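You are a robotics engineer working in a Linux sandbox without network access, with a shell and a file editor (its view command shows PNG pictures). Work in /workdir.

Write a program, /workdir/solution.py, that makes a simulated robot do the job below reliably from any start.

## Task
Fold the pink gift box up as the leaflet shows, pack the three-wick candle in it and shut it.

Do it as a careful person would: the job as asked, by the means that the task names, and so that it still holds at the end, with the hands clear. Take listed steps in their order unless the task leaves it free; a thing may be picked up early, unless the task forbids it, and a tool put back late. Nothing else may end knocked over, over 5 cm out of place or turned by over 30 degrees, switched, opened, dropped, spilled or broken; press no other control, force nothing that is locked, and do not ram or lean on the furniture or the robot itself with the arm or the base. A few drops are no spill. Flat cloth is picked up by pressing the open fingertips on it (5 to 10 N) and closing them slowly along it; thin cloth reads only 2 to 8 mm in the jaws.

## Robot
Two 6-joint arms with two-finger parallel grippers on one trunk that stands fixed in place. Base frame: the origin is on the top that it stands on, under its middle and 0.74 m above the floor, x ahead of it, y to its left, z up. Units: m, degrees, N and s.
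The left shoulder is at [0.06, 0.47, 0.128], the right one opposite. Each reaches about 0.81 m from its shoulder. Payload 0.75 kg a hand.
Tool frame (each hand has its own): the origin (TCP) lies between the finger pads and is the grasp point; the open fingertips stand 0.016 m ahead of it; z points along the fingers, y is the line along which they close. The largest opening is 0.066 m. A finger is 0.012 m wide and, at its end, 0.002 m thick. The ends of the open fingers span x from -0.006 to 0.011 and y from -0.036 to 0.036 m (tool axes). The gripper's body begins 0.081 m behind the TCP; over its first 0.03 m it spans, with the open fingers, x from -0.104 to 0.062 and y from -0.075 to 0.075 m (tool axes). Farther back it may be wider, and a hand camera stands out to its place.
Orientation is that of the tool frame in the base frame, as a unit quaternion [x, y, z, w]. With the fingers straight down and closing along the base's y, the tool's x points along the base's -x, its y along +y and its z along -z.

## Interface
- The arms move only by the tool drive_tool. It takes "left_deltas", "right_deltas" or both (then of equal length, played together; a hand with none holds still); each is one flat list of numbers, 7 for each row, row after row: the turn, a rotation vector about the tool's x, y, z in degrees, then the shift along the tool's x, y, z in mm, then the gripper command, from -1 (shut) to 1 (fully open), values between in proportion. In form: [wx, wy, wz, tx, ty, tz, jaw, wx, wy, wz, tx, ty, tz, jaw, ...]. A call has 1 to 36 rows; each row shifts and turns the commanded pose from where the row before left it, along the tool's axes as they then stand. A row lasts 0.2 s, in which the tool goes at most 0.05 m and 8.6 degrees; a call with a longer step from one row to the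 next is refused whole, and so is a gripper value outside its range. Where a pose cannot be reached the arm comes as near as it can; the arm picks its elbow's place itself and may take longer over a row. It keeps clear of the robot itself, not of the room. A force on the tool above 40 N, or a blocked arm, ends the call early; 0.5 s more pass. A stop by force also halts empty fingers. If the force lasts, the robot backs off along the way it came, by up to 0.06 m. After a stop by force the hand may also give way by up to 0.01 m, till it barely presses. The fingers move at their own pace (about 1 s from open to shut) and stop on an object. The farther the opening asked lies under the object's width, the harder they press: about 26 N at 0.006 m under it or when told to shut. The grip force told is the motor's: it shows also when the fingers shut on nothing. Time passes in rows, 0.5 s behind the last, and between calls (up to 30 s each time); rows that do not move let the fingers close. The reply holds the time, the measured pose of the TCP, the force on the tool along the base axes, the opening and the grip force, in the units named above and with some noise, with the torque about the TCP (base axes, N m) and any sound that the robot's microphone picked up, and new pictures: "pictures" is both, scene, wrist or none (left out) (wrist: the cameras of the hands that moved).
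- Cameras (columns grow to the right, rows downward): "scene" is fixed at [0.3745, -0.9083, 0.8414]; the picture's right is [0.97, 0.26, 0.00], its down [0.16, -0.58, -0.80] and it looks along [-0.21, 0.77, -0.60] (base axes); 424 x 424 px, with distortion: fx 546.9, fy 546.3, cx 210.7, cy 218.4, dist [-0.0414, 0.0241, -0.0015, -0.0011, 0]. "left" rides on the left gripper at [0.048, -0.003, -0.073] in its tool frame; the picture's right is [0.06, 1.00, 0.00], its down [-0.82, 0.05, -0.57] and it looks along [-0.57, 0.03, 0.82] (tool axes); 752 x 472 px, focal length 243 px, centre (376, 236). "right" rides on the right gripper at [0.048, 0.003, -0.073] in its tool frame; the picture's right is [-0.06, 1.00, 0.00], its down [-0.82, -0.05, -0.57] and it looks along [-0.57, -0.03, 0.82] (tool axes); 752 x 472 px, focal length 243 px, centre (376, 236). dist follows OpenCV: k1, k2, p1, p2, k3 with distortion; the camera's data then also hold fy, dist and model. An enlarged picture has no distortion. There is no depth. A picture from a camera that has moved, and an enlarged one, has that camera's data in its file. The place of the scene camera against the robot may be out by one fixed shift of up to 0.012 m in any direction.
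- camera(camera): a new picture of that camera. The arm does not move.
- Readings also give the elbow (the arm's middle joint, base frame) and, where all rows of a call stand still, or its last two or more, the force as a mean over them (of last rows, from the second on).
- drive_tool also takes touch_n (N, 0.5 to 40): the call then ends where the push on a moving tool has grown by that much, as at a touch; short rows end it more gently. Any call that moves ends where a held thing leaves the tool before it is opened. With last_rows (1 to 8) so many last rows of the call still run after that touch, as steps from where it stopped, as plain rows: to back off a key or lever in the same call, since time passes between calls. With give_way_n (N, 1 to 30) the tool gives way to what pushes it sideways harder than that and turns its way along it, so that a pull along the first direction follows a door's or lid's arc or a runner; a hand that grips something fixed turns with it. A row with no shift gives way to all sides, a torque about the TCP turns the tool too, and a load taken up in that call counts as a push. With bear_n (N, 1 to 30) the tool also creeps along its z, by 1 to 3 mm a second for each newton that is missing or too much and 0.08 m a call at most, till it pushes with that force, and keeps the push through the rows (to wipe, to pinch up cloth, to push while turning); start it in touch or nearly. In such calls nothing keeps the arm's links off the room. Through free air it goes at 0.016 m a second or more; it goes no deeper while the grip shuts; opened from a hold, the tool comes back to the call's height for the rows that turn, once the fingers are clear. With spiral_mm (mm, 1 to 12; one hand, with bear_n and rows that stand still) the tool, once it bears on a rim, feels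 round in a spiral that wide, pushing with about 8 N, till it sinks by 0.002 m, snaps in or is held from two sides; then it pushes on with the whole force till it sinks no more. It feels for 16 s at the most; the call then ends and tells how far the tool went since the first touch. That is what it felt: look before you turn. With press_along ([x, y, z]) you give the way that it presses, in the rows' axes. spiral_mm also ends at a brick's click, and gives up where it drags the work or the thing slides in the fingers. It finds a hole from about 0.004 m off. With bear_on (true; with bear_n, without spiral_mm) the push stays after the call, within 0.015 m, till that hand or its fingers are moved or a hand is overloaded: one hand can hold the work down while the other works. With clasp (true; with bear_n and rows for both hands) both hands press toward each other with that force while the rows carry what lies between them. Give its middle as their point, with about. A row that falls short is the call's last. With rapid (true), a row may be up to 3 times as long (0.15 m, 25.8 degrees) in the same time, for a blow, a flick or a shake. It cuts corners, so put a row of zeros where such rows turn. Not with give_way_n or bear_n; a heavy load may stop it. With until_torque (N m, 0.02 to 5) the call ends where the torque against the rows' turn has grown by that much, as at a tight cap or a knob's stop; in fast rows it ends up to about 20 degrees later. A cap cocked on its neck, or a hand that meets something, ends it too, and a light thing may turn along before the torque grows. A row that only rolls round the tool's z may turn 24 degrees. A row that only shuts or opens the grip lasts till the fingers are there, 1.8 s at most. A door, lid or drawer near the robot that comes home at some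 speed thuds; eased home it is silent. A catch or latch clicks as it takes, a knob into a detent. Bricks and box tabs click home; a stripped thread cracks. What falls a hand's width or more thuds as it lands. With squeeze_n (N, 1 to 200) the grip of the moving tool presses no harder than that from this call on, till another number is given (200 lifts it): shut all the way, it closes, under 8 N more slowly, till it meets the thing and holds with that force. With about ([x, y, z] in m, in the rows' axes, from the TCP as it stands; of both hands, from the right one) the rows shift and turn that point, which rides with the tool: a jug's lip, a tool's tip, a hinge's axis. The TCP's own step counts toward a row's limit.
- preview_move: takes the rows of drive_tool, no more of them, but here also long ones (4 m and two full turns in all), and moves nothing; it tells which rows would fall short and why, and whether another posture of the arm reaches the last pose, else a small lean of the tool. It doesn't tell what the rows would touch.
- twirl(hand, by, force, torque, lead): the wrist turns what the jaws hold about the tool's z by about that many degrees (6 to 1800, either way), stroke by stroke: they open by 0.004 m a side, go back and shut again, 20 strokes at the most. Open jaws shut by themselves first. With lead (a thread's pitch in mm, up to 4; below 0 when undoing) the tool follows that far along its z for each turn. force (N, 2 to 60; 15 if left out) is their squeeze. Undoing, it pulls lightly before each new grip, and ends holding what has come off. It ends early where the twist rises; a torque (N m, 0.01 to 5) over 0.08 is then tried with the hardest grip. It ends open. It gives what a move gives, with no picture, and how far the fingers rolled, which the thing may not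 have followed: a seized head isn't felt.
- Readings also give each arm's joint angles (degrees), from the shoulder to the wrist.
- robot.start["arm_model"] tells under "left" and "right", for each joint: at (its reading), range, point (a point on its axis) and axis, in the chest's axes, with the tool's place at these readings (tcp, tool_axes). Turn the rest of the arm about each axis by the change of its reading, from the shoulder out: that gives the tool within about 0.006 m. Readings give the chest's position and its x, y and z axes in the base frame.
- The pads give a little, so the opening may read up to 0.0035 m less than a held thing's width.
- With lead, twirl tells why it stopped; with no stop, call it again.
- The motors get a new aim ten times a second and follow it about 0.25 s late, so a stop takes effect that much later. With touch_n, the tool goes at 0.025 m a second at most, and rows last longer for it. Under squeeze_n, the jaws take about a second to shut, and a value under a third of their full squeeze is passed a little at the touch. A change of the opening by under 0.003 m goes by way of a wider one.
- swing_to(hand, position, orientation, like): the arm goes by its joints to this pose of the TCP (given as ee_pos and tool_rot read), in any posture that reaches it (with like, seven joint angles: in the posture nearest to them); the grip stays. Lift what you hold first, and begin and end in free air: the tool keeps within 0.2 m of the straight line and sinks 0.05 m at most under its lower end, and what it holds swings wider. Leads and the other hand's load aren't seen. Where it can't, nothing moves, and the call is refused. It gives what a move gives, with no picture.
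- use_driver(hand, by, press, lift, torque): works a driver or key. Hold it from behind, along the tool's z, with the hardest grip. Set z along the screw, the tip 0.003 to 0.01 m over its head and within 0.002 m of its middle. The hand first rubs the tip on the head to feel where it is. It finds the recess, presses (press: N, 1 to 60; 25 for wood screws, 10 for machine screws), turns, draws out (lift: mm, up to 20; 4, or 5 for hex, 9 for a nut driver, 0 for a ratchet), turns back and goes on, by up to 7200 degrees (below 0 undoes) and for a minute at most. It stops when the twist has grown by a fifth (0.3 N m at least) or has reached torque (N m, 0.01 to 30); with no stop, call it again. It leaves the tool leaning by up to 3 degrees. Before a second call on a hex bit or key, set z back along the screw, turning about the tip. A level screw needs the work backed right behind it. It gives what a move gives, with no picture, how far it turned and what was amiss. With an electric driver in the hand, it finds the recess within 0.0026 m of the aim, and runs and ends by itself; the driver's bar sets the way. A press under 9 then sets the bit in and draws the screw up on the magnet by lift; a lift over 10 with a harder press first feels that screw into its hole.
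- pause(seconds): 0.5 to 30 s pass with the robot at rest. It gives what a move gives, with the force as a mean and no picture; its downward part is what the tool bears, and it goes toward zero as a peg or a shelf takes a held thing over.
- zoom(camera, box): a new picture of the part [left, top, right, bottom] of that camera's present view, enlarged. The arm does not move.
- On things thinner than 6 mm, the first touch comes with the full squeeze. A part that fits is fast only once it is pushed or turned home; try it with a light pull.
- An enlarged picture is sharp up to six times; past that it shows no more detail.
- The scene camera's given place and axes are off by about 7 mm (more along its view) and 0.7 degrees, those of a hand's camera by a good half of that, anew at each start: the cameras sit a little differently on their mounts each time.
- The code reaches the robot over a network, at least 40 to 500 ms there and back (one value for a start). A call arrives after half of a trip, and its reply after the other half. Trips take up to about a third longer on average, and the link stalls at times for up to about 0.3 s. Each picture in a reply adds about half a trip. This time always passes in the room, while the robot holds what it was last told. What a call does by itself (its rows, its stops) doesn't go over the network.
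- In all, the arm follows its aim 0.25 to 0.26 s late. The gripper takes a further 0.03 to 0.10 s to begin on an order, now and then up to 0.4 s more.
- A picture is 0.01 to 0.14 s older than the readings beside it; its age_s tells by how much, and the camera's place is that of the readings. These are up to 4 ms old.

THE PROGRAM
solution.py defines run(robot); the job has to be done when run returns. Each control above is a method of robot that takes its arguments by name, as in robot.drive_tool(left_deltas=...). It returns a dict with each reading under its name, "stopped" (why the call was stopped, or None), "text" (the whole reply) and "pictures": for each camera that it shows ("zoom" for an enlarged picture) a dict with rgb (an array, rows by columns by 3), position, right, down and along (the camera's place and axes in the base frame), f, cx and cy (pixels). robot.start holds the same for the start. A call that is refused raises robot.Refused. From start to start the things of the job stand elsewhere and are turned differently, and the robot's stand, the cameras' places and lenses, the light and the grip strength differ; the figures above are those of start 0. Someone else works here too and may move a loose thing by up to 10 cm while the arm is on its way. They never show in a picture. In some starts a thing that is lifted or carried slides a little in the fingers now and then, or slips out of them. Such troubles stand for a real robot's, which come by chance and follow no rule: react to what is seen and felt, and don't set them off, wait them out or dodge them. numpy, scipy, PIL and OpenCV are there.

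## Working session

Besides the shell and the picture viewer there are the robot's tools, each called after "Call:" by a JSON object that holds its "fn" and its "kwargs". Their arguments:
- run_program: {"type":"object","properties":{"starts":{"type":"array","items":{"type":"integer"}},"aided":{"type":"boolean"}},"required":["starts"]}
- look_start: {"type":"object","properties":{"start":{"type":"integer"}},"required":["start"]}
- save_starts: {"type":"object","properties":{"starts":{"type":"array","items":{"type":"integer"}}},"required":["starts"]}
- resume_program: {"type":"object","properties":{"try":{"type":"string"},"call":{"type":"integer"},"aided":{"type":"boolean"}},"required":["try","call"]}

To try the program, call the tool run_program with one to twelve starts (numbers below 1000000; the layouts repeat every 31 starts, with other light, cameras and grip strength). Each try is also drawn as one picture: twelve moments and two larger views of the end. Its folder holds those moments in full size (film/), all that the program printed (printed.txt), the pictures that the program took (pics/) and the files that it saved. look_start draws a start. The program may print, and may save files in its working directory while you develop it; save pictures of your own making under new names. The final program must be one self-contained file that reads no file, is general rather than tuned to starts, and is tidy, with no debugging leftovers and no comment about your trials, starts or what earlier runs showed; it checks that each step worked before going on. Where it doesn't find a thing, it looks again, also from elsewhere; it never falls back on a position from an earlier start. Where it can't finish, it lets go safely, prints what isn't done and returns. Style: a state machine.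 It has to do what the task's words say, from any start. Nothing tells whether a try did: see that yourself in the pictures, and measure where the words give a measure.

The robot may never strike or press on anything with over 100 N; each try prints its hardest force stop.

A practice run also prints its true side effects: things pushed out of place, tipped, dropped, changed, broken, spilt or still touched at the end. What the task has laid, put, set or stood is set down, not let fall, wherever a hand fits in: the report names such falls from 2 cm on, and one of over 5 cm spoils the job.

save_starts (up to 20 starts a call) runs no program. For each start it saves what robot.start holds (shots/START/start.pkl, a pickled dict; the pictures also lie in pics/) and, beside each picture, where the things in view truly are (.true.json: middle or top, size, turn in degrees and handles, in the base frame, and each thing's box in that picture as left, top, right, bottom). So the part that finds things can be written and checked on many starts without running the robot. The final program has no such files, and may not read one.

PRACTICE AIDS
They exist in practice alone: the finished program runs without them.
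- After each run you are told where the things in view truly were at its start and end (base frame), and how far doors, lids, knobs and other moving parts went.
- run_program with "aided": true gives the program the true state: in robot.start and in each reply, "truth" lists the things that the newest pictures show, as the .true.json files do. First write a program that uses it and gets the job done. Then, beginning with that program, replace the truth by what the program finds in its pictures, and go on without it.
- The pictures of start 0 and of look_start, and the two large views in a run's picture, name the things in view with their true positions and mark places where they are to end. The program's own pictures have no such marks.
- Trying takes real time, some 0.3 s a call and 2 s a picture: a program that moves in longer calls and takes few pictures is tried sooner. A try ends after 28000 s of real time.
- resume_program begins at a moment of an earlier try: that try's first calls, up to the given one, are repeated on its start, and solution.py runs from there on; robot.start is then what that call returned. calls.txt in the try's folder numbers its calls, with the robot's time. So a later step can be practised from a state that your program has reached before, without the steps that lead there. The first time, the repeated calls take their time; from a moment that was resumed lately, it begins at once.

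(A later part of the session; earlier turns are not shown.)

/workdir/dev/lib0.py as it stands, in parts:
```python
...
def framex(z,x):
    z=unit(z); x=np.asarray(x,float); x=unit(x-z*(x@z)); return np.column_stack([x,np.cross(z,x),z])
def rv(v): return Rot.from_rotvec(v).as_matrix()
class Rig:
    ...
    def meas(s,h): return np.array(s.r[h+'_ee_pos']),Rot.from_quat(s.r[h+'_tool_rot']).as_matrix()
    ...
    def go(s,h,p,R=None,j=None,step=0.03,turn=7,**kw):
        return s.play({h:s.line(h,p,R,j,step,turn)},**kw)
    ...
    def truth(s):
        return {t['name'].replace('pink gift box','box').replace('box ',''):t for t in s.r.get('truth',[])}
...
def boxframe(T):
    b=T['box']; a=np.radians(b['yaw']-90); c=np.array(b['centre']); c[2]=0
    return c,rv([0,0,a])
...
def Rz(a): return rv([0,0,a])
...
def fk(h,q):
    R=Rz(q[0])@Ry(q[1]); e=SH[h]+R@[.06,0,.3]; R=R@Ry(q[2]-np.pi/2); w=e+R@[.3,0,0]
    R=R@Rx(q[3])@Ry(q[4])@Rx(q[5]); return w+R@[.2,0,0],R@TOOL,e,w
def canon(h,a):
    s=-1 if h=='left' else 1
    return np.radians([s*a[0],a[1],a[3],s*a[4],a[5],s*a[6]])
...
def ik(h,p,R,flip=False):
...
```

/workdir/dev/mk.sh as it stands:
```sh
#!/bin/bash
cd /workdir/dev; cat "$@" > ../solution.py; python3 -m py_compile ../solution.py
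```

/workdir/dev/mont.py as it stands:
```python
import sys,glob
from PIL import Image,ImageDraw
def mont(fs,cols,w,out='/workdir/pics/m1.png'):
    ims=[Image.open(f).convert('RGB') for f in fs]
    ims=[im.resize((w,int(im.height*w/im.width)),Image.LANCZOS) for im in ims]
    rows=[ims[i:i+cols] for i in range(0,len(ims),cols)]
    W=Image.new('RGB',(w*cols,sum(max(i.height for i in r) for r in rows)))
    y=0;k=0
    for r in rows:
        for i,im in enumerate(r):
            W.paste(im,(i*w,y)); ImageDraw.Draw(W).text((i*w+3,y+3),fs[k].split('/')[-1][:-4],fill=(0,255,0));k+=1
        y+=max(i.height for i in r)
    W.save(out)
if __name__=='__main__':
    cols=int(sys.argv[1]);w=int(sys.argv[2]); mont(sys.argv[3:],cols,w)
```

```bash
cd /workdir; head -7 runs/009_start29/printed.txt; python3 dev/mont.py 3 600 $(ls runs/009_start29/pics/*.png | tail -n +4)
```

```text
 right t 5.4 p [222.2 -79.9  81.3] err [1.4 1.9 6.5] [ 0.6 -1.3  0.3] F [1.9, 3.9, 2.5] o 0.0001 24.1 q [57.5, 2.7, 0.0, 130.2, 75.3, 22.0, -98.4]
 right t 6.5 p [222.9 -78.8  44.9] err [ 2.1  3.  10.1] [ 1.2 -1.3  0.5] F [0.3, 1.4, 4.0] o 0.0001 24.0 q [57.3, 8.6, 0.0, 132.2, 96.5, 21.8, -121.3]
10 right t 7.5 p [224.8 -79.2  33.3] err [4.  2.6 8.5] [ 1.  -1.4  0. ] F [1.8, 2.1, 4.9] o 0.0001 24.4 q [57.2, 10.7, 0.0, 132.5, 102.2, 22.0, -127.2]
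5 right t 8.5 p [224.4 -78.8  28.8] err [3.6 3.  9. ] [ 1. -1. -0.] F [-0.6, 2.8, 3.9] o 0.0001 24.2 q [57.2, 11.4, 0.0, 132.5, 103.8, 22.3, -128.8]
0 right t 9.5 p [223.9 -79.5  24. ] err [3.1 2.3 9.2] [ 1.  -0.9  0.1] F [0.1, 2.6, 4.4] o 0.0001 24.1 q [57.2, 12.3, 0.0, 132.8, 106.4, 22.6, -131.7]
-5 right t 10.5 p [223.9 -79.5  20.6] err [ 3.1  2.3 10.8] [ 1.4 -1.1  0. ] F [-0.3, 1.2, 7.8] o 0.0001 23.8 q [57.2, 12.9, 0.0, 133.0, 109.3, 23.1, -134.7]
-10 right t 11.4 p [224.3 -77.6  20.6] err [ 3.5  4.2 15.8] [ 2.1 -1.  -0.1] F [-0.9, -1.6, 12.0] o 0.0001 24.0 q [57.2, 13.3, 0.0, 133.1, 111.4, 23.7, -136.7]
```

View /workdir/pics/m1.png

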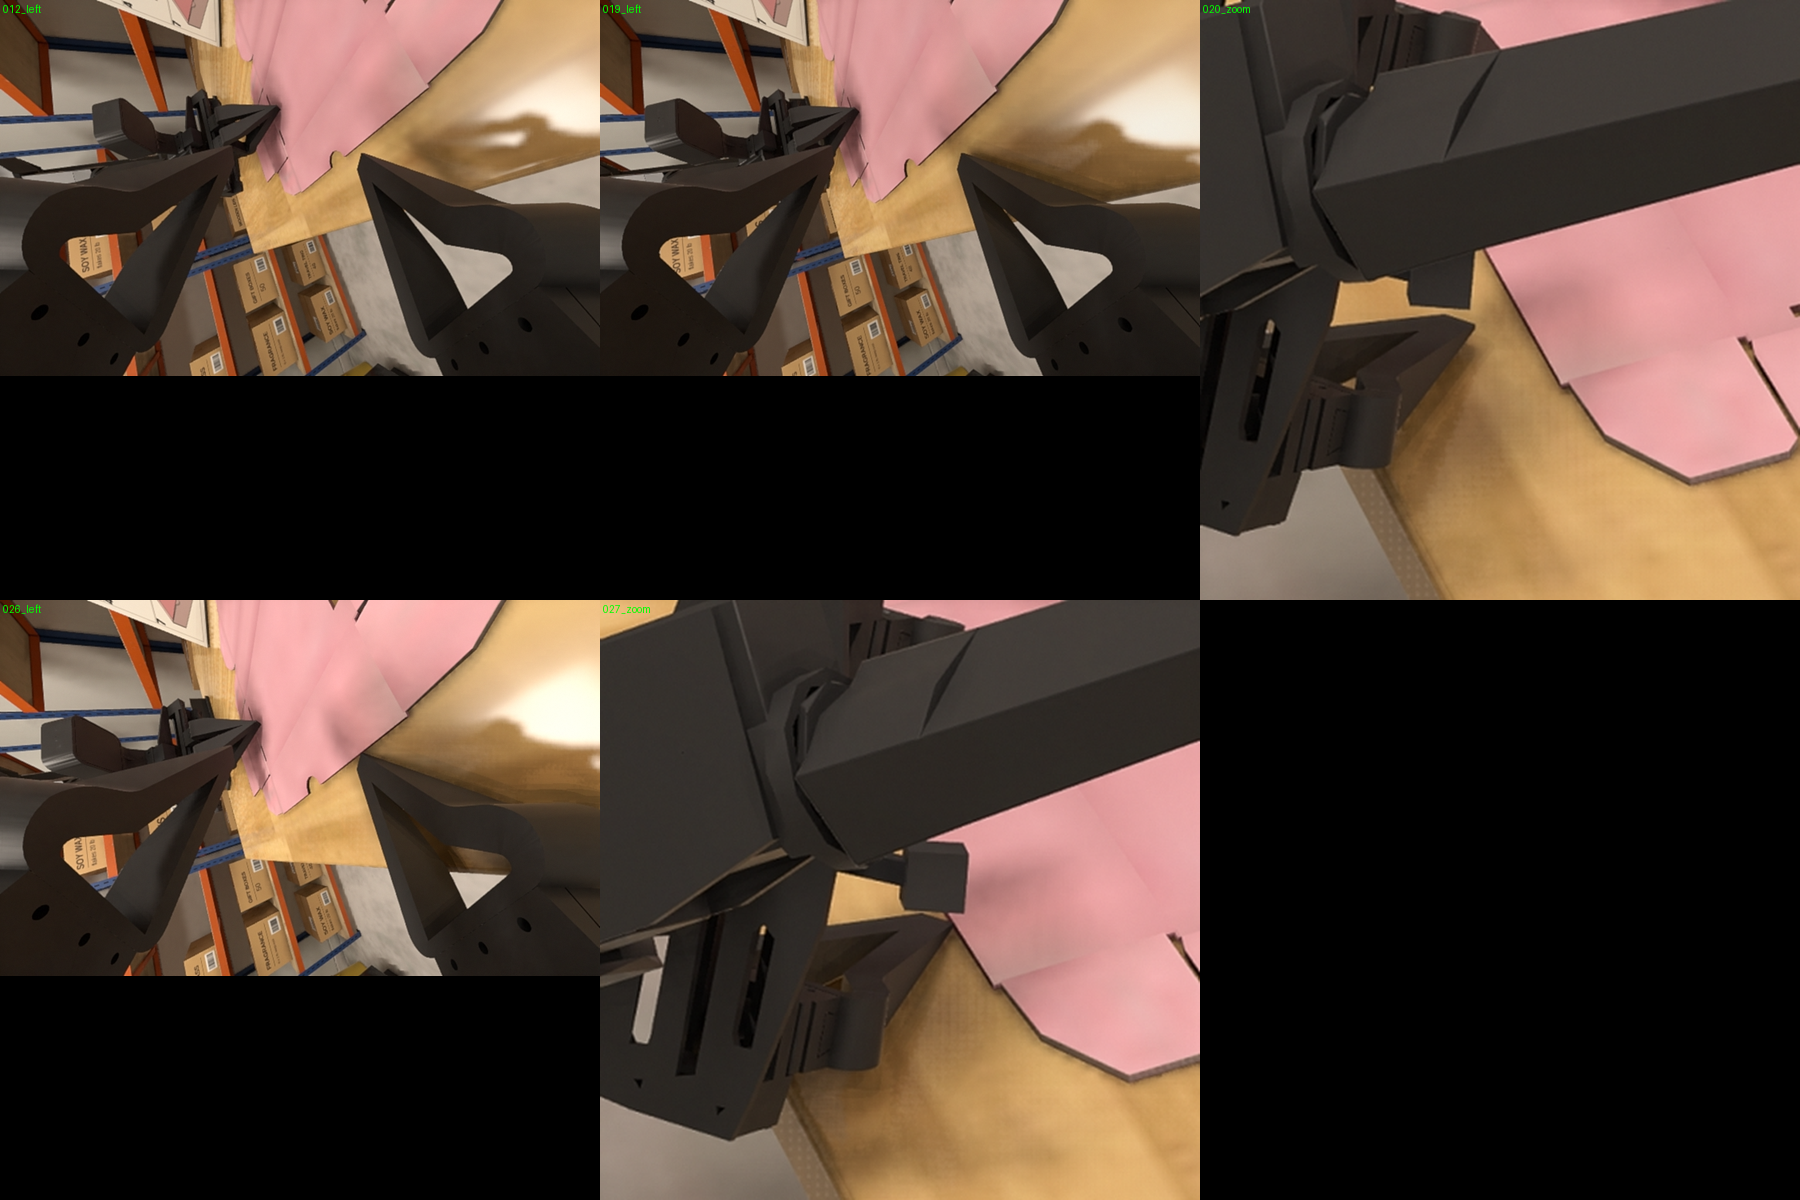

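```bash
cd /workdir/dev; cat > e4.py <<'EOF'
def run(robot):
    g=Rig(robot); c,B=boxframe(g.truth()); U,V,W=B.T
    P=lambda u,v,w: c+B@[u/1000,v/1000,w/1000]
    g.go('right',[.3,-.3,.2])
    h='left'
    R=framex([0,-.5,-1],[0,1,0]); g.go(h,P(0,80,90),R)
    q0=ik(h,*g.cmd[h]); L=[]
    for j in range(6):
        for d in (3,3.3,3.6,3.6,3,2.5,2,1.5,1,0,-3,-3,0):
            q=q0.copy();q[j]+=np.radians(d); p,R,_,_=fk(h,q)
            g.go(h,p,R); qm=canon(h,g.r[h+'_joint angles'])
            print(j,d,np.round(np.degrees(qm-q),1),g.r[h+'_ft_force'])
    pics=[]
    rng=np.random.default_rng(1)
    for k in range(16):
        R=rv(rng.uniform(-1,1,3)*[.3,.4,.6])@framex([0,-.3,-1],[0,1,0]); p=P(rng.uniform(-30,50),rng.uniform(0,140),rng.uniform(70,150))
        g.go(h,p,R); g.go(h,None,pictures='wrist')
        pics.append((g.r['pictures'][h],g.meas(h),g.cmd[h],g.r[h+'_joint angles'],g.r[h+'_ft_force']))
    pickle.dump((pics,c,B),open('e4.pkl','wb'))
EOF
./mk.sh lib0.py e4.py
```

```text
(no output)
```

Call:
{"fn": "run_program", "kwargs": {"starts": [29], "aided": true}}

```text
start 29: the program ran to its end; ended at 131 s after 112 calls; force stops 0; side effects: none; picture: runs/010_start29/film.png
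truly, at the start (base frame, m): pink gift box middle [0.222, -0.014, 0.002], turned 89.0 degrees; three-wick candle middle [0.108, 0.269, 0.017], turned 28.0 degrees; pink gift box inside top [0.218, -0.014, 0.003], turned 89.0 degrees; pink gift box left front ear middle [0.3, -0.123, 0.002], turned to -0.0 degrees (shut 90.0, open 0.0); pink gift box front wall middle [0.302, -0.014, 0.002], turned to 0.0 degrees (shut 90.0, open 0.0); pink gift box left outer wall middle [0.22, -0.129, 0.002], turned to -0.0 degrees (shut 90.0, open 0.0); pink gift box left wall top middle [0.22, -0.158, 0.002], turned to 0.0 degrees (shut 90.0, open 0.0); pink gift box right front ear middle [0.302, 0.094, 0.002], turned to -0.0 degrees (shut 90.0, open 0.0); pink gift box left inner wall middle [0.22, -0.188, 0.002], turned to 0.0 degrees (shut 90.0, open 0.0); pink gift box left back ear middle [0.141, -0.121, 0.002], turned to 0.0 degrees (shut 90.0, open 0.0); pink gift box right outer wall middle [0.223, 0.101, 0.002], turned to -0.0 degrees (shut 90.0, open 0.0); pink gift box back wall middle [0.141, -0.013, 0.002], turned to -0.0 degrees (shut 90.0, open 0.0); pink gift box right inner wall middle [0.223, 0.161, 0.002], turned to 0.0 degrees (shut 90.0, open 0.0); pink gift box right wall top middle [0.223, 0.131, 0.002], turned to 0.0 degrees (shut 90.0, open 0.0); pink gift box right back ear middle [0.143, 0.096, 0.002], turned to 0.0 degrees (shut 90.0, open 0.0); pink gift box left lid wing middle [0.06, -0.108, 0.002], turned to 0.0 degrees (shut 90.0, open 0.0)
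truly, at the end (base frame, m): pink gift box middle [0.222, -0.014, 0.002], turned 89.0 degrees; three-wick candle middle [0.108, 0.269, 0.017], turned 28.0 degrees; pink gift box inside top [0.218, -0.014, 0.003], turned 89.0 degrees; pink gift box right outer wall middle [0.223, 0.101, 0.002], turned to -0.0 degrees (shut 90.0, open 0.0); pink gift box back wall middle [0.141, -0.013, 0.002], turned to -0.0 degrees (shut 90.0, open 0.0); pink gift box right back ear middle [0.143, 0.096, 0.002], turned to 0.0 degrees (shut 90.0, open 0.0); pink gift box right wall top middle [0.223, 0.131, 0.002], turned to 0.0 degrees (shut 90.0, open 0.0); pink gift box front wall middle [0.302, -0.014, 0.002], turned to 0.0 degrees (shut 90.0, open 0.0); pink gift box right front ear middle [0.302, 0.094, 0.002], turned to -0.0 degrees (shut 90.0, open 0.0); pink gift box right inner wall middle [0.223, 0.161, 0.002], turned to 0.0 degrees (shut 90.0, open 0.0); pink gift box right lid wing middle [0.062, 0.084, 0.002], turned to 0.0 degrees (shut 90.0, open 0.0); pink gift box lid middle [0.062, -0.012, 0.002], turned to -0.0 degrees (shut 90.0, open 0.0); pink gift box left outer wall middle [0.22, -0.129, 0.002], turned to -0.0 degrees (shut 90.0, open 0.0); pink gift box left back ear middle [0.141, -0.121, 0.002], turned to 0.0 degrees (shut 90.0, open 0.0); pink gift box left front ear middle [0.3, -0.123, 0.002], turned to -0.0 degrees (shut 90.0, open 0.0); pink gift box left wall top middle [0.22, -0.158, 0.002], turned to 0.0 degrees (shut 90.0, open 0.0)
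truly, parts that move: pink gift box left front ear turns from 90 (shut) to 0 (open) degrees: -0 at the start, -0 to -0 on the way, -0 at the end; pink gift box front wall turns from 90 (shut) to 0 (open) degrees: 0 at the start, 0 to 0 on the way, 0 at the end; pink gift box left outer wall turns from 90 (shut) to 0 (open) degrees: -0 at the start, -0 to -0 on the way, -0 at the end; pink gift box left wall top turns from 90 (shut) to 0 (open) degrees: 0 at the start, 0 to 0 on the way, 0 at the end; pink gift box right front ear turns from 90 (shut) to 0 (open) degrees: -0 at the start, -0 to -0 on the way, -0 at the end; pink gift box left inner wall turns from 90 (shut) to 0 (open) degrees: 0 at the start, 0 to 0 on the way, 0 at the end; pink gift box left back ear turns from 90 (shut) to 0 (open) degrees: 0 at the start, 0 to 0 on the way, 0 at the end; pink gift box right outer wall turns from 90 (shut) to 0 (open) degrees: -0 at the start, -0 to -0 on the way, -0 at the end
 2 [-0.  -0.3  0.5  0.7 -0.  -0.1] [-4.6, 8.4, -0.2]
2 1.5 [-0.  -0.3  0.4  0.7 -0.  -0.1] [-5.4, 10.2, -2.0]
2 1 [-0.  -0.3  0.2  0.7  0.1 -0.1] [-6.2, 10.5, -2.0]
2 0 [-0.  -0.2  0.5  0.6  0.4 -0.1] [-4.4, 8.1, -2.3]
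2 -3 [ 0.1 -0.   0.   0.8  0.4 -0.1] [-4.8, 10.5, -1.3]
2 -3 [-0.  -0.  -0.2  0.8  0.4 -0.1] [-4.6, 9.6, -2.3]
2 0 [-0.  -0.  -0.9  0.6  0.3 -0. ] [2.5, -3.2, 5.0]
3 3 [-0.  -0.  -0.7  0.4  0.4 -0.3] [2.1, -1.9, 3.7]
3 3.3 [-0.  -0.  -0.6  0.7  0.3 -0.5] [2.3, -3.3, 3.2]
3 3.6 [-0.  -0.  -0.5  1.2  0.2 -0.8] [2.4, -2.3, 3.5]
3 3.6 [-0.  -0.  -0.4  1.   0.2 -0.8] [-0.4, -0.2, 1.8]
3 3 [-0.1  0.1 -0.4  1.1  0.1 -0.5] [3.2, -3.9, 3.6]
3 2.5 [-0.1  0.1 -0.4  0.8  0.1 -0.2] [0.4, -0.1, -0.9]
3 2 [-0.1  0.1 -0.3  1.  -0.2 -0.3] [3.3, -3.9, 4.2]
3 1.5 [-0.1  0.1 -0.2  1.  -0.2 -0.4] [-1.6, 2.4, -0.4]
3 1 [-0.1  0.1 -0.2  1.1 -0.2 -0.5] [-1.4, 2.0, -0.3]
3 0 [-0.1  0.1 -0.2  0.8 -0.1 -0.4] [2.4, -3.1, 1.8]
3 -3 [-0.1  0.1 -0.2  1.3 -0.2 -0.5] [2.2, -4.3, -0.2]
3 -3 [-0.1  0.1 -0.2  1.2 -0.2 -0.5] [0.2, -1.0, -0.3]
3 0 [-0.1  0.1 -0.1  0.1 -0.1 -0. ] [0.0, -1.1, 0.2]
4 3 [-0.1  0.1 -0.1  0.9 -0.5 -0.4] [0.6, -3.3, 0.2]
4 3.3 [-0.1  0.1 -0.1  0.9 -0.2 -0.4] [-0.8, 0.9, -1.2]
4 3.6 [-0.1  0.1 -0.1  0.8 -0.4 -0.4] [2.4, -2.5, 1.5]
4 3.6 [-0.1  0.1 -0.1  0.8 -0.4 -0.4] [1.2, -2.3, 1.1]
4 3 [-0.1  0.1 -0.1  0.7  0.2 -0.2] [-0.3, -0.9, 1.5]
4 2.5 [-0.1  0.1 -0.1  0.7  0.3 -0.1] [-0.8, 0.5, 2.3]
4 2 [-0.1  0.1 -0.1  0.7  0.6 -0.2] [-2.6, 4.3, 0.6]
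4 1.5 [-0.1  0.1 -0.1  0.8  0.5 -0.2] [-1.0, 0.1, 1.3]
4 1 [-0.1  0.1 -0.1  0.9  0.2 -0.5] [1.9, -4.0, 2.2]
4 0 [-0.1  0.1 -0.1  0.7  0.3 -0.4] [0.2, -2.0, 1.7]
4 -3 [-0.1  0.1 -0.1  1.2  0.5 -0.8] [0.8, -1.2, 1.2]
4 -3 [-0.1  0.1 -0.1  1.2  0.4 -0.8] [0.2, -1.8, 0.3]
4 0 [-0.1  0.1  0.   0.9 -0.1 -0.6] [-0.3, 0.8, -1.5]
5 3 [-0.1  0.1  0.   0.8 -0.  -0.7] [2.1, -1.6, -0.1]
5 3.3 [-0.1  0.1 -0.1  1.  -0.  -1. ] [0.9, 1.8, -1.4]
5 3.6 [-0.1  0.1 -0.1  1.1 -0.  -1.2] [0.3, 0.6, -0.8]
5 3.6 [-0.1  0.1 -0.1  1.1  0.1 -1.2] [-0.4, 0.9, -1.0]
5 3 [-0.1  0.1 -0.1  0.7 -0.  -0.3] [-0.4, -0.1, -0.8]
5 2.5 [-0.1  0.1  0.   0.5 -0.   0.2] [-0.9, -2.1, 0.2]
5 2 [-0.1  0.1  0.   0.5 -0.  -0. ] [3.7, -7.1, 2.8]
5 1.5 [-0.1  0.1  0.   0.9 -0.  -0.4] [-3.3, 5.5, -2.1]
5 1 [-0.1  0.1  0.   0.7 -0.  -0. ] [1.3, -3.2, 1.5]
5 0 [-0.1  0.1  0.   0.7 -0.1 -0. ] [1.4, -2.0, 2.9]
5 -3 [-0.1  0.1  0.   0.4 -0.1  0.4] [1.6, -1.9, 2.3]
5 -3 [-0.1  0.1  0.   0.5 -0.1 -0.3] [0.3, 0.9, -0.4]
5 0 [-0.1  0.1  0.   0.8 -0.  -0.8] [0.0, 2.2, 0.8]
```

```bash
cd /workdir; cat runs/010*/printed.txt | sed 's/  */ /g'
```

```text
0 3 [-0.3 -0.3 -0.4 0.7 0.3 -0.3] [-2.0, 2.8, 2.1]
0 3.3 [-0.2 -0.3 -0.4 0.6 0.2 -0.1] [2.5, -4.3, 6.4]
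0 3.6 [-0.2 -0.3 -0.4 0.5 0.2 -0. ] [1.6, -2.1, 4.5]
0 3.6 [-0.2 -0.3 -0.3 0.5 0.2 -0. ] [0.8, -0.1, 4.4]
0 3 [ 0.1 -0.3 -0.3 0.5 -0. -0.3] [1.5, -0.5, 4.3]
0 2.5 [ 0.1 -0.3 -0.3 0.5 -0.1 -0.2] [1.7, -0.4, 5.0]
0 2 [ 0.2 -0.2 -0.3 0.4 -0.1 -0.1] [1.0, 0.1, 3.8]
0 1.5 [-0. -0.2 -0.3 0.7 0.1 -0.2] [-4.2, 5.9, 0.0]
0 1 [ 0.2 -0.1 -0.4 0.5 0.2 -0.2] [-1.8, 3.7, 0.9]
0 0 [ 0.1 -0. -0.4 0.6 0.3 -0.3] [0.4, 1.4, 1.9]
0 -3 [ 0.1 0.1 -0.5 0.7 0.3 -0.5] [2.7, -4.5, 2.8]
0 -3 [-0. 0.1 -0.5 0.7 0.3 -0.4] [2.4, -3.0, 1.8]
0 0 [-0.2 -0. -0.3 0.7 0.5 -0.3] [-4.3, 5.4, -1.5]
1 3 [-0. -0.4 -0.3 0.5 0.5 0.1] [-4.2, 4.9, 0.9]
1 3.3 [ 0.1 -0.4 -0.3 0.3 0.2 0.3] [-0.6, 0.7, 4.5]
1 3.6 [ 0.1 -0.4 -0.3 0.6 0.2 -0.3] [-0.5, 2.5, 2.5]
1 3.6 [ 0.1 -0.2 -0.3 0.6 0.2 -0.3] [-1.2, 3.4, 1.6]
1 3 [-0. 0.4 -0.3 1. 0.2 -0.5] [1.1, 0.5, -0.1]
1 2.5 [-0. 0.8 -0.3 0.5 0.2 -0.1] [-1.6, -0.4, -1.1]
1 2 [ 0.1 1.3 -0.4 0.5 0.3 0.1] [0.1, -1.1, -4.3]
1 1.5 [-0. 1.6 -0.4 0.9 0.3 -0.6] [2.7, -4.6, -4.7]
1 1 [-0. 1.6 -0.4 0.7 0.3 -0.5] [3.7, -5.8, -3.4]
1 0 [-0. 1.5 -0.4 0.8 0.3 -0.6] [5.0, -8.4, -2.5]
1 -3 [-0.1 1.4 -0.4 0.7 -0. -0.5] [5.9, -10.7, -0.2]
1 -3 [-0.1 1.4 -0.4 0.7 -0. -0.5] [5.8, -8.8, -1.1]
1 0 [-0. -1. 0. 0.8 -0. -0.5] [1.4, -1.9, 6.1]
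2 3 [-0.1 -0.7 -0.3 0.6 -0.1 -0.3] [0.7, -2.0, 4.1]
2 3.3 [-0.1 -0.6 -0.1 0.7 -0.1 -0.3] [1.9, -3.6, 5.2]
2 3.6 [-0. -0.6 -0.4 0.7 -0.1 -0.3] [-0.4, -1.9, 5.1]
2 3.6 [-0. -0.5 -0.3 0.7 -0.1 -0.3] [-0.6, -0.9, 3.2]
2 3 [-0. -0.5 0.3 0.8 -0. -0.3] [-1.7, 3.6, 1.5]
2 2.5 [-0. -0.5 0.7 0.7 -0. -0.2] [-2.8, 5.5, 0.8]
2 2 [-0. -0.3 0.5 0.7 -0. -0.1] [-4.6, 8.4, -0.2]
2 1.5 [-0. -0.3 0.4 0.7 -0. -0.1] [-5.4, 10.2, -2.0]
2 1 [-0. -0.3 0.2 0.7 0.1 -0.1] [-6.2, 10.5, -2.0]
2 0 [-0. -0.2 0.5 0.6 0.4 -0.1] [-4.4, 8.1, -2.3]
2 -3 [ 0.1 -0. 0. 0.8 0.4 -0.1] [-4.8, 10.5, -1.3]
2 -3 [-0. -0. -0.2 0.8 0.4 -0.1] [-4.6, 9.6, -2.3]
2 0 [-0. -0. -0.9 0.6 0.3 -0. ] [2.5, -3.2, 5.0]
3 3 [-0. -0. -0.7 0.4 0.4 -0.3] [2.1, -1.9, 3.7]
3 3.3 [-0. -0. -0.6 0.7 0.3 -0.5] [2.3, -3.3, 3.2]
3 3.6 [-0. -0. -0.5 1.2 0.2 -0.8] [2.4, -2.3, 3.5]
3 3.6 [-0. -0. -0.4 1. 0.2 -0.8] [-0.4, -0.2, 1.8]
3 3 [-0.1 0.1 -0.4 1.1 0.1 -0.5] [3.2, -3.9, 3.6]
3 2.5 [-0.1 0.1 -0.4 0.8 0.1 -0.2] [0.4, -0.1, -0.9]
3 2 [-0.1 0.1 -0.3 1. -0.2 -0.3] [3.3, -3.9, 4.2]
3 1.5 [-0.1 0.1 -0.2 1. -0.2 -0.4] [-1.6, 2.4, -0.4]
3 1 [-0.1 0.1 -0.2 1.1 -0.2 -0.5] [-1.4, 2.0, -0.3]
3 0 [-0.1 0.1 -0.2 0.8 -0.1 -0.4] [2.4, -3.1, 1.8]
3 -3 [-0.1 0.1 -0.2 1.3 -0.2 -0.5] [2.2, -4.3, -0.2]
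3 -3 [-0.1 0.1 -0.2 1.2 -0.2 -0.5] [0.2, -1.0, -0.3]
3 0 [-0.1 0.1 -0.1 0.1 -0.1 -0. ] [0.0, -1.1, 0.2]
4 3 [-0.1 0.1 -0.1 0.9 -0.5 -0.4] [0.6, -3.3, 0.2]
4 3.3 [-0.1 0.1 -0.1 0.9 -0.2 -0.4] [-0.8, 0.9, -1.2]
4 3.6 [-0.1 0.1 -0.1 0.8 -0.4 -0.4] [2.4, -2.5, 1.5]
4 3.6 [-0.1 0.1 -0.1 0.8 -0.4 -0.4] [1.2, -2.3, 1.1]
4 3 [-0.1 0.1 -0.1 0.7 0.2 -0.2] [-0.3, -0.9, 1.5]
4 2.5 [-0.1 0.1 -0.1 0.7 0.3 -0.1] [-0.8, 0.5, 2.3]
4 2 [-0.1 0.1 -0.1 0.7 0.6 -0.2] [-2.6, 4.3, 0.6]
4 1.5 [-0.1 0.1 -0.1 0.8 0.5 -0.2] [-1.0, 0.1, 1.3]
4 1 [-0.1 0.1 -0.1 0.9 0.2 -0.5] [1.9, -4.0, 2.2]
4 0 [-0.1 0.1 -0.1 0.7 0.3 -0.4] [0.2, -2.0, 1.7]
4 -3 [-0.1 0.1 -0.1 1.2 0.5 -0.8] [0.8, -1.2, 1.2]
4 -3 [-0.1 0.1 -0.1 1.2 0.4 -0.8] [0.2, -1.8, 0.3]
4 0 [-0.1 0.1 0. 0.9 -0.1 -0.6] [-0.3, 0.8, -1.5]
5 3 [-0.1 0.1 0. 0.8 -0. -0.7] [2.1, -1.6, -0.1]
5 3.3 [-0.1 0.1 -0.1 1. -0. -1. ] [0.9, 1.8, -1.4]
5 3.6 [-0.1 0.1 -0.1 1.1 -0. -1.2] [0.3, 0.6, -0.8]
5 3.6 [-0.1 0.1 -0.1 1.1 0.1 -1.2] [-0.4, 0.9, -1.0]
5 3 [-0.1 0.1 -0.1 0.7 -0. -0.3] [-0.4, -0.1, -0.8]
5 2.5 [-0.1 0.1 0. 0.5 -0. 0.2] [-0.9, -2.1, 0.2]
5 2 [-0.1 0.1 0. 0.5 -0. -0. ] [3.7, -7.1, 2.8]
5 1.5 [-0.1 0.1 0. 0.9 -0. -0.4] [-3.3, 5.5, -2.1]
5 1 [-0.1 0.1 0. 0.7 -0. -0. ] [1.3, -3.2, 1.5]
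5 0 [-0.1 0.1 0. 0.7 -0.1 -0. ] [1.4, -2.0, 2.9]
5 -3 [-0.1 0.1 0. 0.4 -0.1 0.4] [1.6, -1.9, 2.3]
5 -3 [-0.1 0.1 0. 0.5 -0.1 -0.3] [0.3, 0.9, -0.4]
5 0 [-0.1 0.1 0. 0.8 -0. -0.8] [0.0, 2.2, 0.8]
```

```bash
cd /workdir/dev
cat > v0.py <<'EOF'
exec(open('lib0.py').read())
from scipy.optimize import least_squares
from scipy.ndimage import map_coordinates
HALF=[(96,0),(97.5,6),(101,9.5),(106,11),(106,85.3),(103.8,85.3),(102.3,109),(88.3,134),(60,134),(56.5,130.5),None,(55,135),(55,141.3),(50.5,141.3),(50.5,148),(48,198),(38,198),None,(18,198),(-18,198),None,(-38,198),(-48,198),(-50.5,148),(-50.5,141.3),(-55,141.3),(-55,135),None,(-56.5,130.5),(-60,134),(-88.3,134),(-102.3,109),(-104,85.5),None,(-109.5,77),(-110.5,85),(-114,92),(-120,99),(-128,106),(-140,114),(-153,121.3),(-189,121.3),(-204.5,77.5),(-211.7,77.5),(-211.7,73.3),(-236,73.3),(-244,71.5),(-251.5,66.5),(-256,60),(-258,52),(-258,0)]
def outline(step=4):
    P=[];N=[];I=[]
    for s in(1,-1):
        for k,(a,b) in enumerate(zip(HALF[:-1],HALF[1:])):
            if a is None or b is None: continue
            a=np.array(a,float)*[1,s];b=np.array(b,float)*[1,s];L=np.linalg.norm(b-a);n=max(1,int(L/step));t=(b-a)/L
            for i in range(n):
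                P.append([*(a+(b-a)*(i+.5)/n),3]);N.append([t[1]*s,-t[0]*s,0]);I.append(k)
    return np.array(P),np.array(N),np.array(I)
OP,ON,OI=outline()
def pinkness(rgb):
    f=cv2.GaussianBlur(rgb.astype(np.float32),(0,0),.7)+4
    a=np.log(f[...,0]/f[...,1]);b=np.log(f[...,2]/f[...,1])
    return np.clip((a-.1)/.2,0,1)*np.clip((b+.35)/.25,0,1)*np.clip((f[...,0]-40)/30,0,1)
def camR(pic):
    M=np.column_stack([pic['right'],pic['down'],pic['along']]);u,_,v=np.linalg.svd(M);return u@v
def pr(pic,C,Rc,P):
    d=(P-C)@Rc; return np.column_stack([pic['cx']+pic['f']*d[:,0]/d[:,2],pic['cy']+pic['f']*d[:,1]/d[:,2]])-.5,d[:,2]
def fitflat(pic,c,B):
    pk=pinkness(pic['rgb']); C0=B.T@(pic['position']-c)*1000; R0=B.T@camR(pic); x=np.zeros(6)
    pose=lambda x:(C0+x[:3],rv(x[3:]/200)@R0)
    for rng in (30,20,12,8,5,4,3):
        uv,z=pr(pic,*pose(x),OP); n=pr(pic,*pose(x),OP+ON*.5)[0]-uv
        t=pr(pic,*pose(x),OP+np.cross(ON,[0,0,.5]))[0]-uv; m=t[:,::-1]*[1,-1]; m/=np.linalg.norm(m,axis=1)[:,None]; m*=np.sign((m*n).sum(1))[:,None]
        s=np.arange(-rng-2,rng+2.1,.5); Q=uv[:,None]+m[:,None]*s[:,None]
        pf=map_coordinates(pk,[Q[...,1],Q[...,0]],order=1,cval=np.nan)
        gr=np.nan_to_num(pf[:,:-4]-pf[:,4:]); k=gr.argmax(1); 
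        w=np.clip(gr-.3*gr.max(1)[:,None],0,None)*(abs(np.arange(gr.shape[1])-k[:,None])<5); off=(w*s[2:-2]).sum(1)/(w.sum(1)+1e-9)
        far=uv+m*(off[:,None]+6); lum=map_coordinates(pic['rgb'][...,0].astype(float),[far[:,1],far[:,0]],order=1)
        ok=(gr.max(1)>.3)&(z>20)&(lum>70); tg=uv+m*off[:,None]
        f=lambda x:np.r_[((pr(pic,*pose(x),OP[ok])[0]-tg[ok])*m[ok]).sum(1),x/30]
        r=least_squares(f,x,loss='cauchy',f_scale=rng/4); x=r.x
    return x,pose(x),ok,r.fun[:-6]
if __name__=='__main__':
    pics,c,B=pickle.load(open('../runs/010_start29/e4.pkl','rb')); ims=[];D=[];res=[]
    for pic,(p,R),cmd,q,F in pics:
        x,(C,Rc),ok,r=fitflat(pic,c,B)
        Cw=c*1000+B@C;Rw=B@Rc; dR=Rw@camR(pic).T
        tip=p*1000+R@[5,0,16]; tipT=Cw+dR@(tip-pic['position']*1000)
        print(ok.sum(),round(np.median(abs(r)),2),'cam',np.round(Cw-pic['position']*1000,1),'tip',np.round(tipT-tip,1),'rot',np.round(np.degrees(Rot.from_matrix(dR).as_rotvec()),1),'tool',np.round(np.degrees(R.T@Rot.from_matrix(dR).as_rotvec()),1),np.round(q).astype(int))
        D.append((Cw,Rw,pic['position']*1000,camR(pic),p,R,q)); res+=list(zip(OI[ok],r))
        im=pic['rgb'].copy()
        for u in pr(pic,C,Rc,OP)[0][ok]: cv2.circle(im,tuple(np.round(u).astype(int)),1,(0,255,0),-1)
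        ims.append(im)
    pickle.dump(D,open('cal.pkl','wb'))
    res=np.array(res); print([(int(k),round(np.median(res[res[:,0]==k,1]),1)) for k in np.unique(res[:,0])])
    cv2.imwrite('../pics/m1.png',np.vstack([np.hstack(ims[0:2]),np.hstack(ims[2:4])])[...,::-1])
EOF
python3 v0.py
```

```text
178 0.27 cam [13.1  5.9  4.1] tip [7.9 8.7 5.8] rot [ 1.7  3.8 -1. ] tool [ 4.2  0.3 -0.5] [ 54  32   0  72  27  84 -63]
240 0.32 cam [13.9  8.3  4.4] tip [10.5 13.   1.4] rot [2.9 3.  1.3] tool [ 2.7  3.2 -1.2] [ 72   9   0 103  -4  63 -14]
139 0.23 cam [14.7  8.3  1.5] tip [ 8.7 10.7  1.9] rot [ 1.7  4.3 -0.9] tool [ 4.5  0.7 -1.1] [ 60  23   0  86  28  64 -52]
146 0.11 cam [13.2 10.   0.8] tip [12.6 14.3 -4.5] rot [2.9 2.7 1.9] tool [ 0.9  3.9 -1.9] [ 74   3   0 109 -14  42   7]
175 0.25 cam [15.8  9.3  5.2] tip [10.5 13.6  3.7] rot [2.7 3.4 0.1] tool [ 3.2  2.9 -0.5] [ 68  28   0  66   9  89 -18]
128 0.11 cam [11.7  9.6  1. ] tip [10.6 14.1 -3.2] rot [2.6 2.5 2. ] tool [ 1.8  3.4 -1.6] [ 69   7   0 103 -17  52  -7]
170 0.22 cam [12.   7.4  0.8] tip [ 7.2  9.2 -1.4] rot [ 1.8  4.1 -0.6] tool [ 3.9  1.6 -1.7] [ 63  -1   0 116  25  41 -45]
114 0.12 cam [14.6  6.7  8.1] tip [11.8 13.   2.2] rot [3.5 3.7 2.3] tool [ 1.6  5.1 -1.8] [ 73   9   0  99 -15  57  11]
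165 0.14 cam [10.8  6.8  2.6] tip [5.5 8.6 0.1] rot [ 1.8  4.  -0.8] tool [ 3.3  2.7 -1.5] [ 58  15   0  94  29  53 -31]
95 0.14 cam [13.6  9.4  1. ] tip [15.2 14.7 -3.5] rot [2.5 1.8 3. ] tool [-0.6  3.8 -2. ] [ 69   0   0 122 -34  32  26]
144 0.11 cam [14.4  9.5  0.5] tip [16.5 14.3 -3.9] rot [2.6 1.6 3. ] tool [ 0.1  3.8 -2. ] [ 70   0   0 123 -33  29  12]
148 0.17 cam [10.5  7.7  2.2] tip [ 6.3 10.3 -2.1] rot [2.3 3.8 0.1] tool [ 2.3  3.4 -1.7] [ 62  17   0  94  15  45 -15]
239 0.35 cam [14.4  9.   4.7] tip [10.6 13.8  1.8] rot [3.  2.9 1.1] tool [ 2.6  3.3 -1. ] [ 73  11   0  94  -4  72 -11]
226 0.27 cam [12.9  6.4  5.6] tip [7.4 9.7 4.4] rot [ 2.2  3.8 -0. ] tool [ 3.1  2.9 -1. ] [ 60  14   0  99  18  68 -24]
137 0.17 cam [12.4  8.7  5.2] tip [12.4 15.3  2. ] rot [3.  1.4 2.9] tool [-0.   4.2 -1.4] [ 81  19   0  93 -26  66  21]
150 0.18 cam [15.2  9.6  3.5] tip [13.5 14.5 -0.1] rot [3.1 2.4 1.8] tool [ 2.7  3.1 -1.5] [ 78  17   0  95 -13  57 -15]
[(0, np.float64(0.5)), (1, np.float64(-0.1)), (2, np.float64(-0.3)), (3, np.float64(-0.1)), (4, np.float64(0.5)), (5, np.float64(-0.0)), (6, np.float64(0.1)), (7, np.float64(0.0)), (8, np.float64(0.2)), (11, np.float64(0.3)), (12, np.float64(0.2)), (13, np.float64(-0.1)), (14, np.float64(-0.1)), (15, np.float64(0.2)), (18, np.float64(0.0)), (21, np.float64(-0.1)), (22, np.float64(-0.2)), (23, np.float64(-0.5)), (24, np.float64(-0.0)), (25, np.float64(0.2)), (28, np.float64(0.1)), (29, np.float64(-0.3)), (30, np.float64(-0.3)), (31, np.float64(-0.3)), (34, np.float64(-0.9)), (35, np.float64(-0.1)), (36, np.float64(0.0)), (37, np.float64(-0.0)), (38, np.float64(0.0)), (39, np.float64(0.2)), (40, np.float64(0.3)), (41, np.float64(0.1)), (42, np.float64(-0.4)), (43, np.float64(0.3)), (44, np.float64(0.4)), (45, np.float64(1.1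)), (46, np.float64(0.6)), (47, np.float64(0.1)), (48, np.float64(0.0)), (49, np.float64(-0.2))]
```

View /workdir/pics/m1.png

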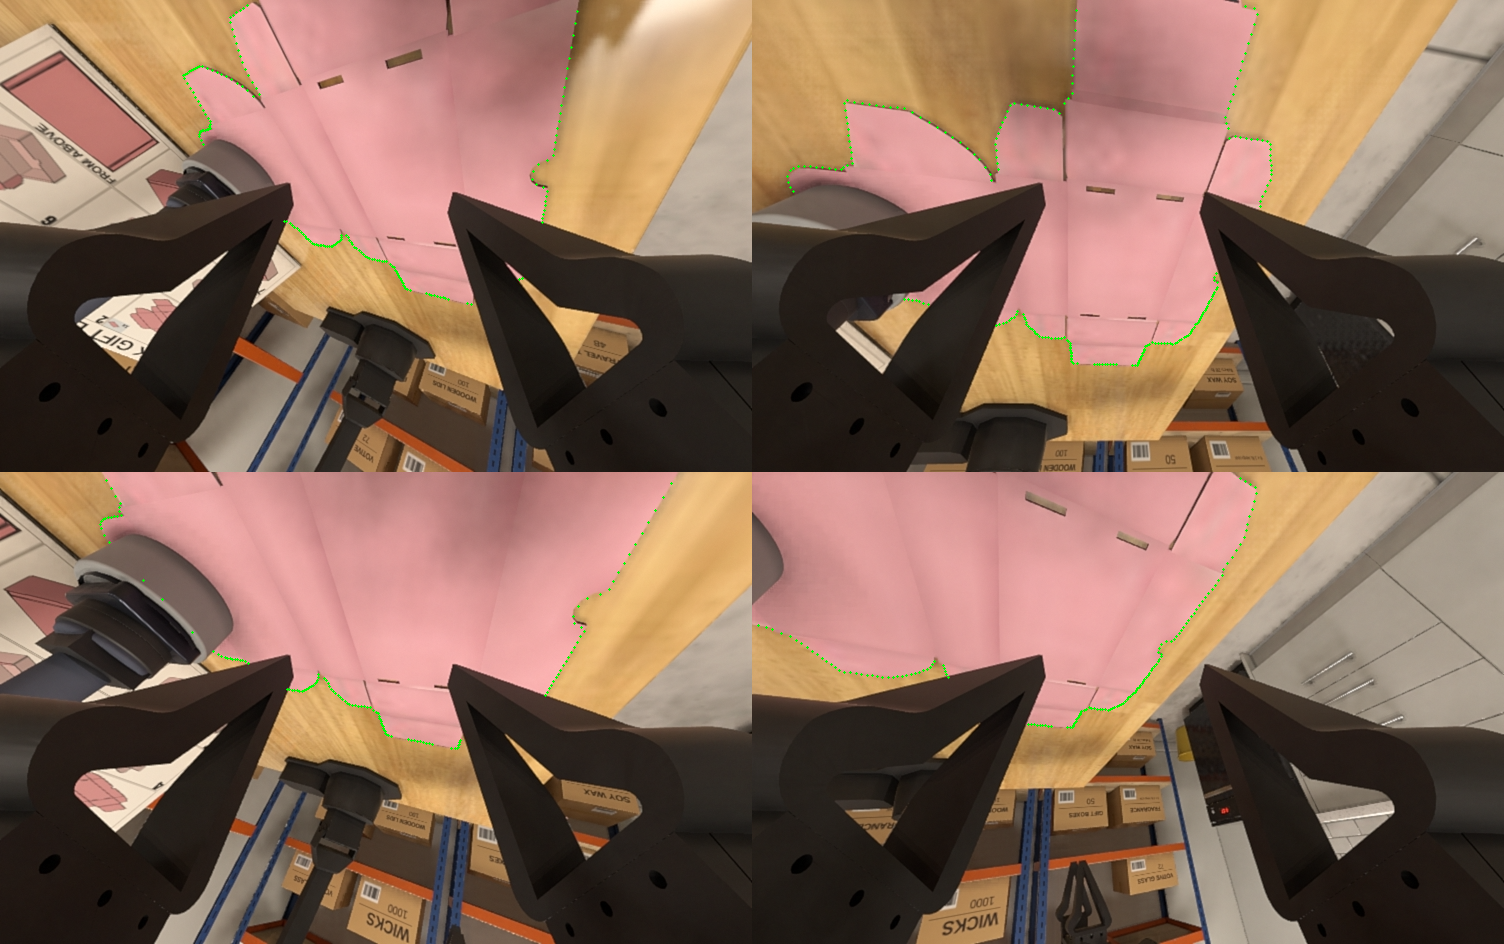

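```bash
cd /workdir/dev; cat > t.py <<'EOF'
exec(open('lib0.py').read())
from scipy.optimize import least_squares
D=pickle.load(open('cal.pkl','rb')); h='left'
def grav(q):
    # joint gravity torques from point masses
    def pe(q):
        p,R,e,w=fk(h,q); return 9.81*(0.8*(e[2]+.128)/2+0.8*(e[2]+w[2])/2+0.9*(w+0.09*R[:,2]-0.012*R[:,0])[2])
    return np.array([-(pe(q+1e-4*d)-pe(q))/1e-4 for d in np.eye(6)])
def res(x,mode):
    out=[]
    for Cw,Rw,C0,R0,p,R,a in D:
        q=ik(h,p,R); p0,Rq,_,_=fk(h,q); dq=np.radians(x[:6])
        if mode>=1: dq=dq+np.radians(x[15:21])*grav(q)
        if mode>=2: dq=dq+np.radians(x[21:27])*np.tanh(grav(q)/.03)
        p1,R1,_,_=fk(h,q+dq)
        cl=Rq.T@(C0-p0*1000)+x[6:9]; Rl=rv(np.radians(x[9:12]))@Rq.T@R0
        C=p1*1000+R1@cl;Rc=R1@Rl
        Z=Rz(np.radians(x[14]));cen=np.array([222,-14,0])
        out+=[*(C-(cen+Z@(Cw-cen)+[x[12],x[13],0])),*(3*np.degrees(Rot.from_matrix(Rc@(Z@Rw).T).as_rotvec()))]
    return np.r_[out,x[:6]/5,x[6:9]/4,x[9:12]/.4,x[12:15]/.4,x[15:]/3]
for mode in(0,1,2):
    r=least_squares(res,np.zeros(27),args=(mode,)); print(mode,np.round(r.x,2)); E=r.fun[:96].reshape(-1,6); print(E.std(0),abs(E).max(0))
print(np.round(E,1))
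EOF
python3 t.py
```

```text
0 [ 1.95  0.88 -1.31 -1.6   4.09 -0.14  1.14  2.11 -2.08  0.46  0.08 -0.02 -0.29  0.35  1.45  0.    0.    0.    0.    0.    0.    0.    0.    0.    0.    0.
  0.  ]
[1.233  1.0194 1.4956 0.712  0.9518 0.3742] [2.3906 2.5118 4.7327 1.9044 3.2231 0.897 ]
1 [ 1.88  1.5  -1.77 -1.55  4.05 -0.17  1.53  2.62 -2.53  0.5   0.15 -0.02 -0.24  0.21  1.38  0.   -0.08  0.1  -0.38 -0.3  -0.08  0.    0.    0.    0.    0.
  0.  ]
[1.2081 1.0645 1.3848 0.7789 0.9487 0.3635] [2.4226 2.5603 4.8201 1.8464 3.347  0.9715]
2 [ 1.89  1.1  -1.32 -1.54  4.05 -0.17  1.48  2.6  -2.52  0.51  0.13 -0.02 -0.24  0.21  1.38 -0.   -0.08  0.11 -0.38 -0.37 -0.13  0.    0.4  -0.48  0.01  0.04
  0.01]
[1.2163 1.0552 1.3867 0.7813 0.9448 0.3608] [2.4173 2.556  4.8273 1.8461 3.3462 0.9744]
[[ 1.2  1.2 -0.3 -0.6  0.4  0. ]
 [-1.  -0.6  0.2  0.5  0.1  0.5]
 [-1.3 -1.4  1.4  0.5 -1.1  0.3]
 [ 0.2 -0.5  0.5  0.3 -0.2 -0.1]
 [-1.6 -0.4  0.3  0.  -0.1  0.2]
 [ 1.2 -0.4  1.5  0.9  0.7  0.2]
 [ 0.  -1.3  0.7  0.9 -0.4  0.2]
 [-2.4  2.6 -4.8 -1.8 -3.3 -1. ]
 [ 1.3  1.1 -0.2 -1.   0.  -0.2]
 [ 1.1  0.7  0.5  0.4 -0.1  0.1]
 [ 0.9  0.4  1.1  0.8  0.2  0.3]
 [ 1.4  1.  -0.5 -0.8 -0.1 -0.1]
 [-1.5 -1.1  0.4  0.5  0.1  0.5]
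 [ 0.3  0.5 -0.2 -0.6  0.7  0.4]
 [ 0.1  0.4 -0.6 -0.3  0.9 -0.2]
 [-1.4 -1.  -0.1  0.7 -0.2  0.5]]
```

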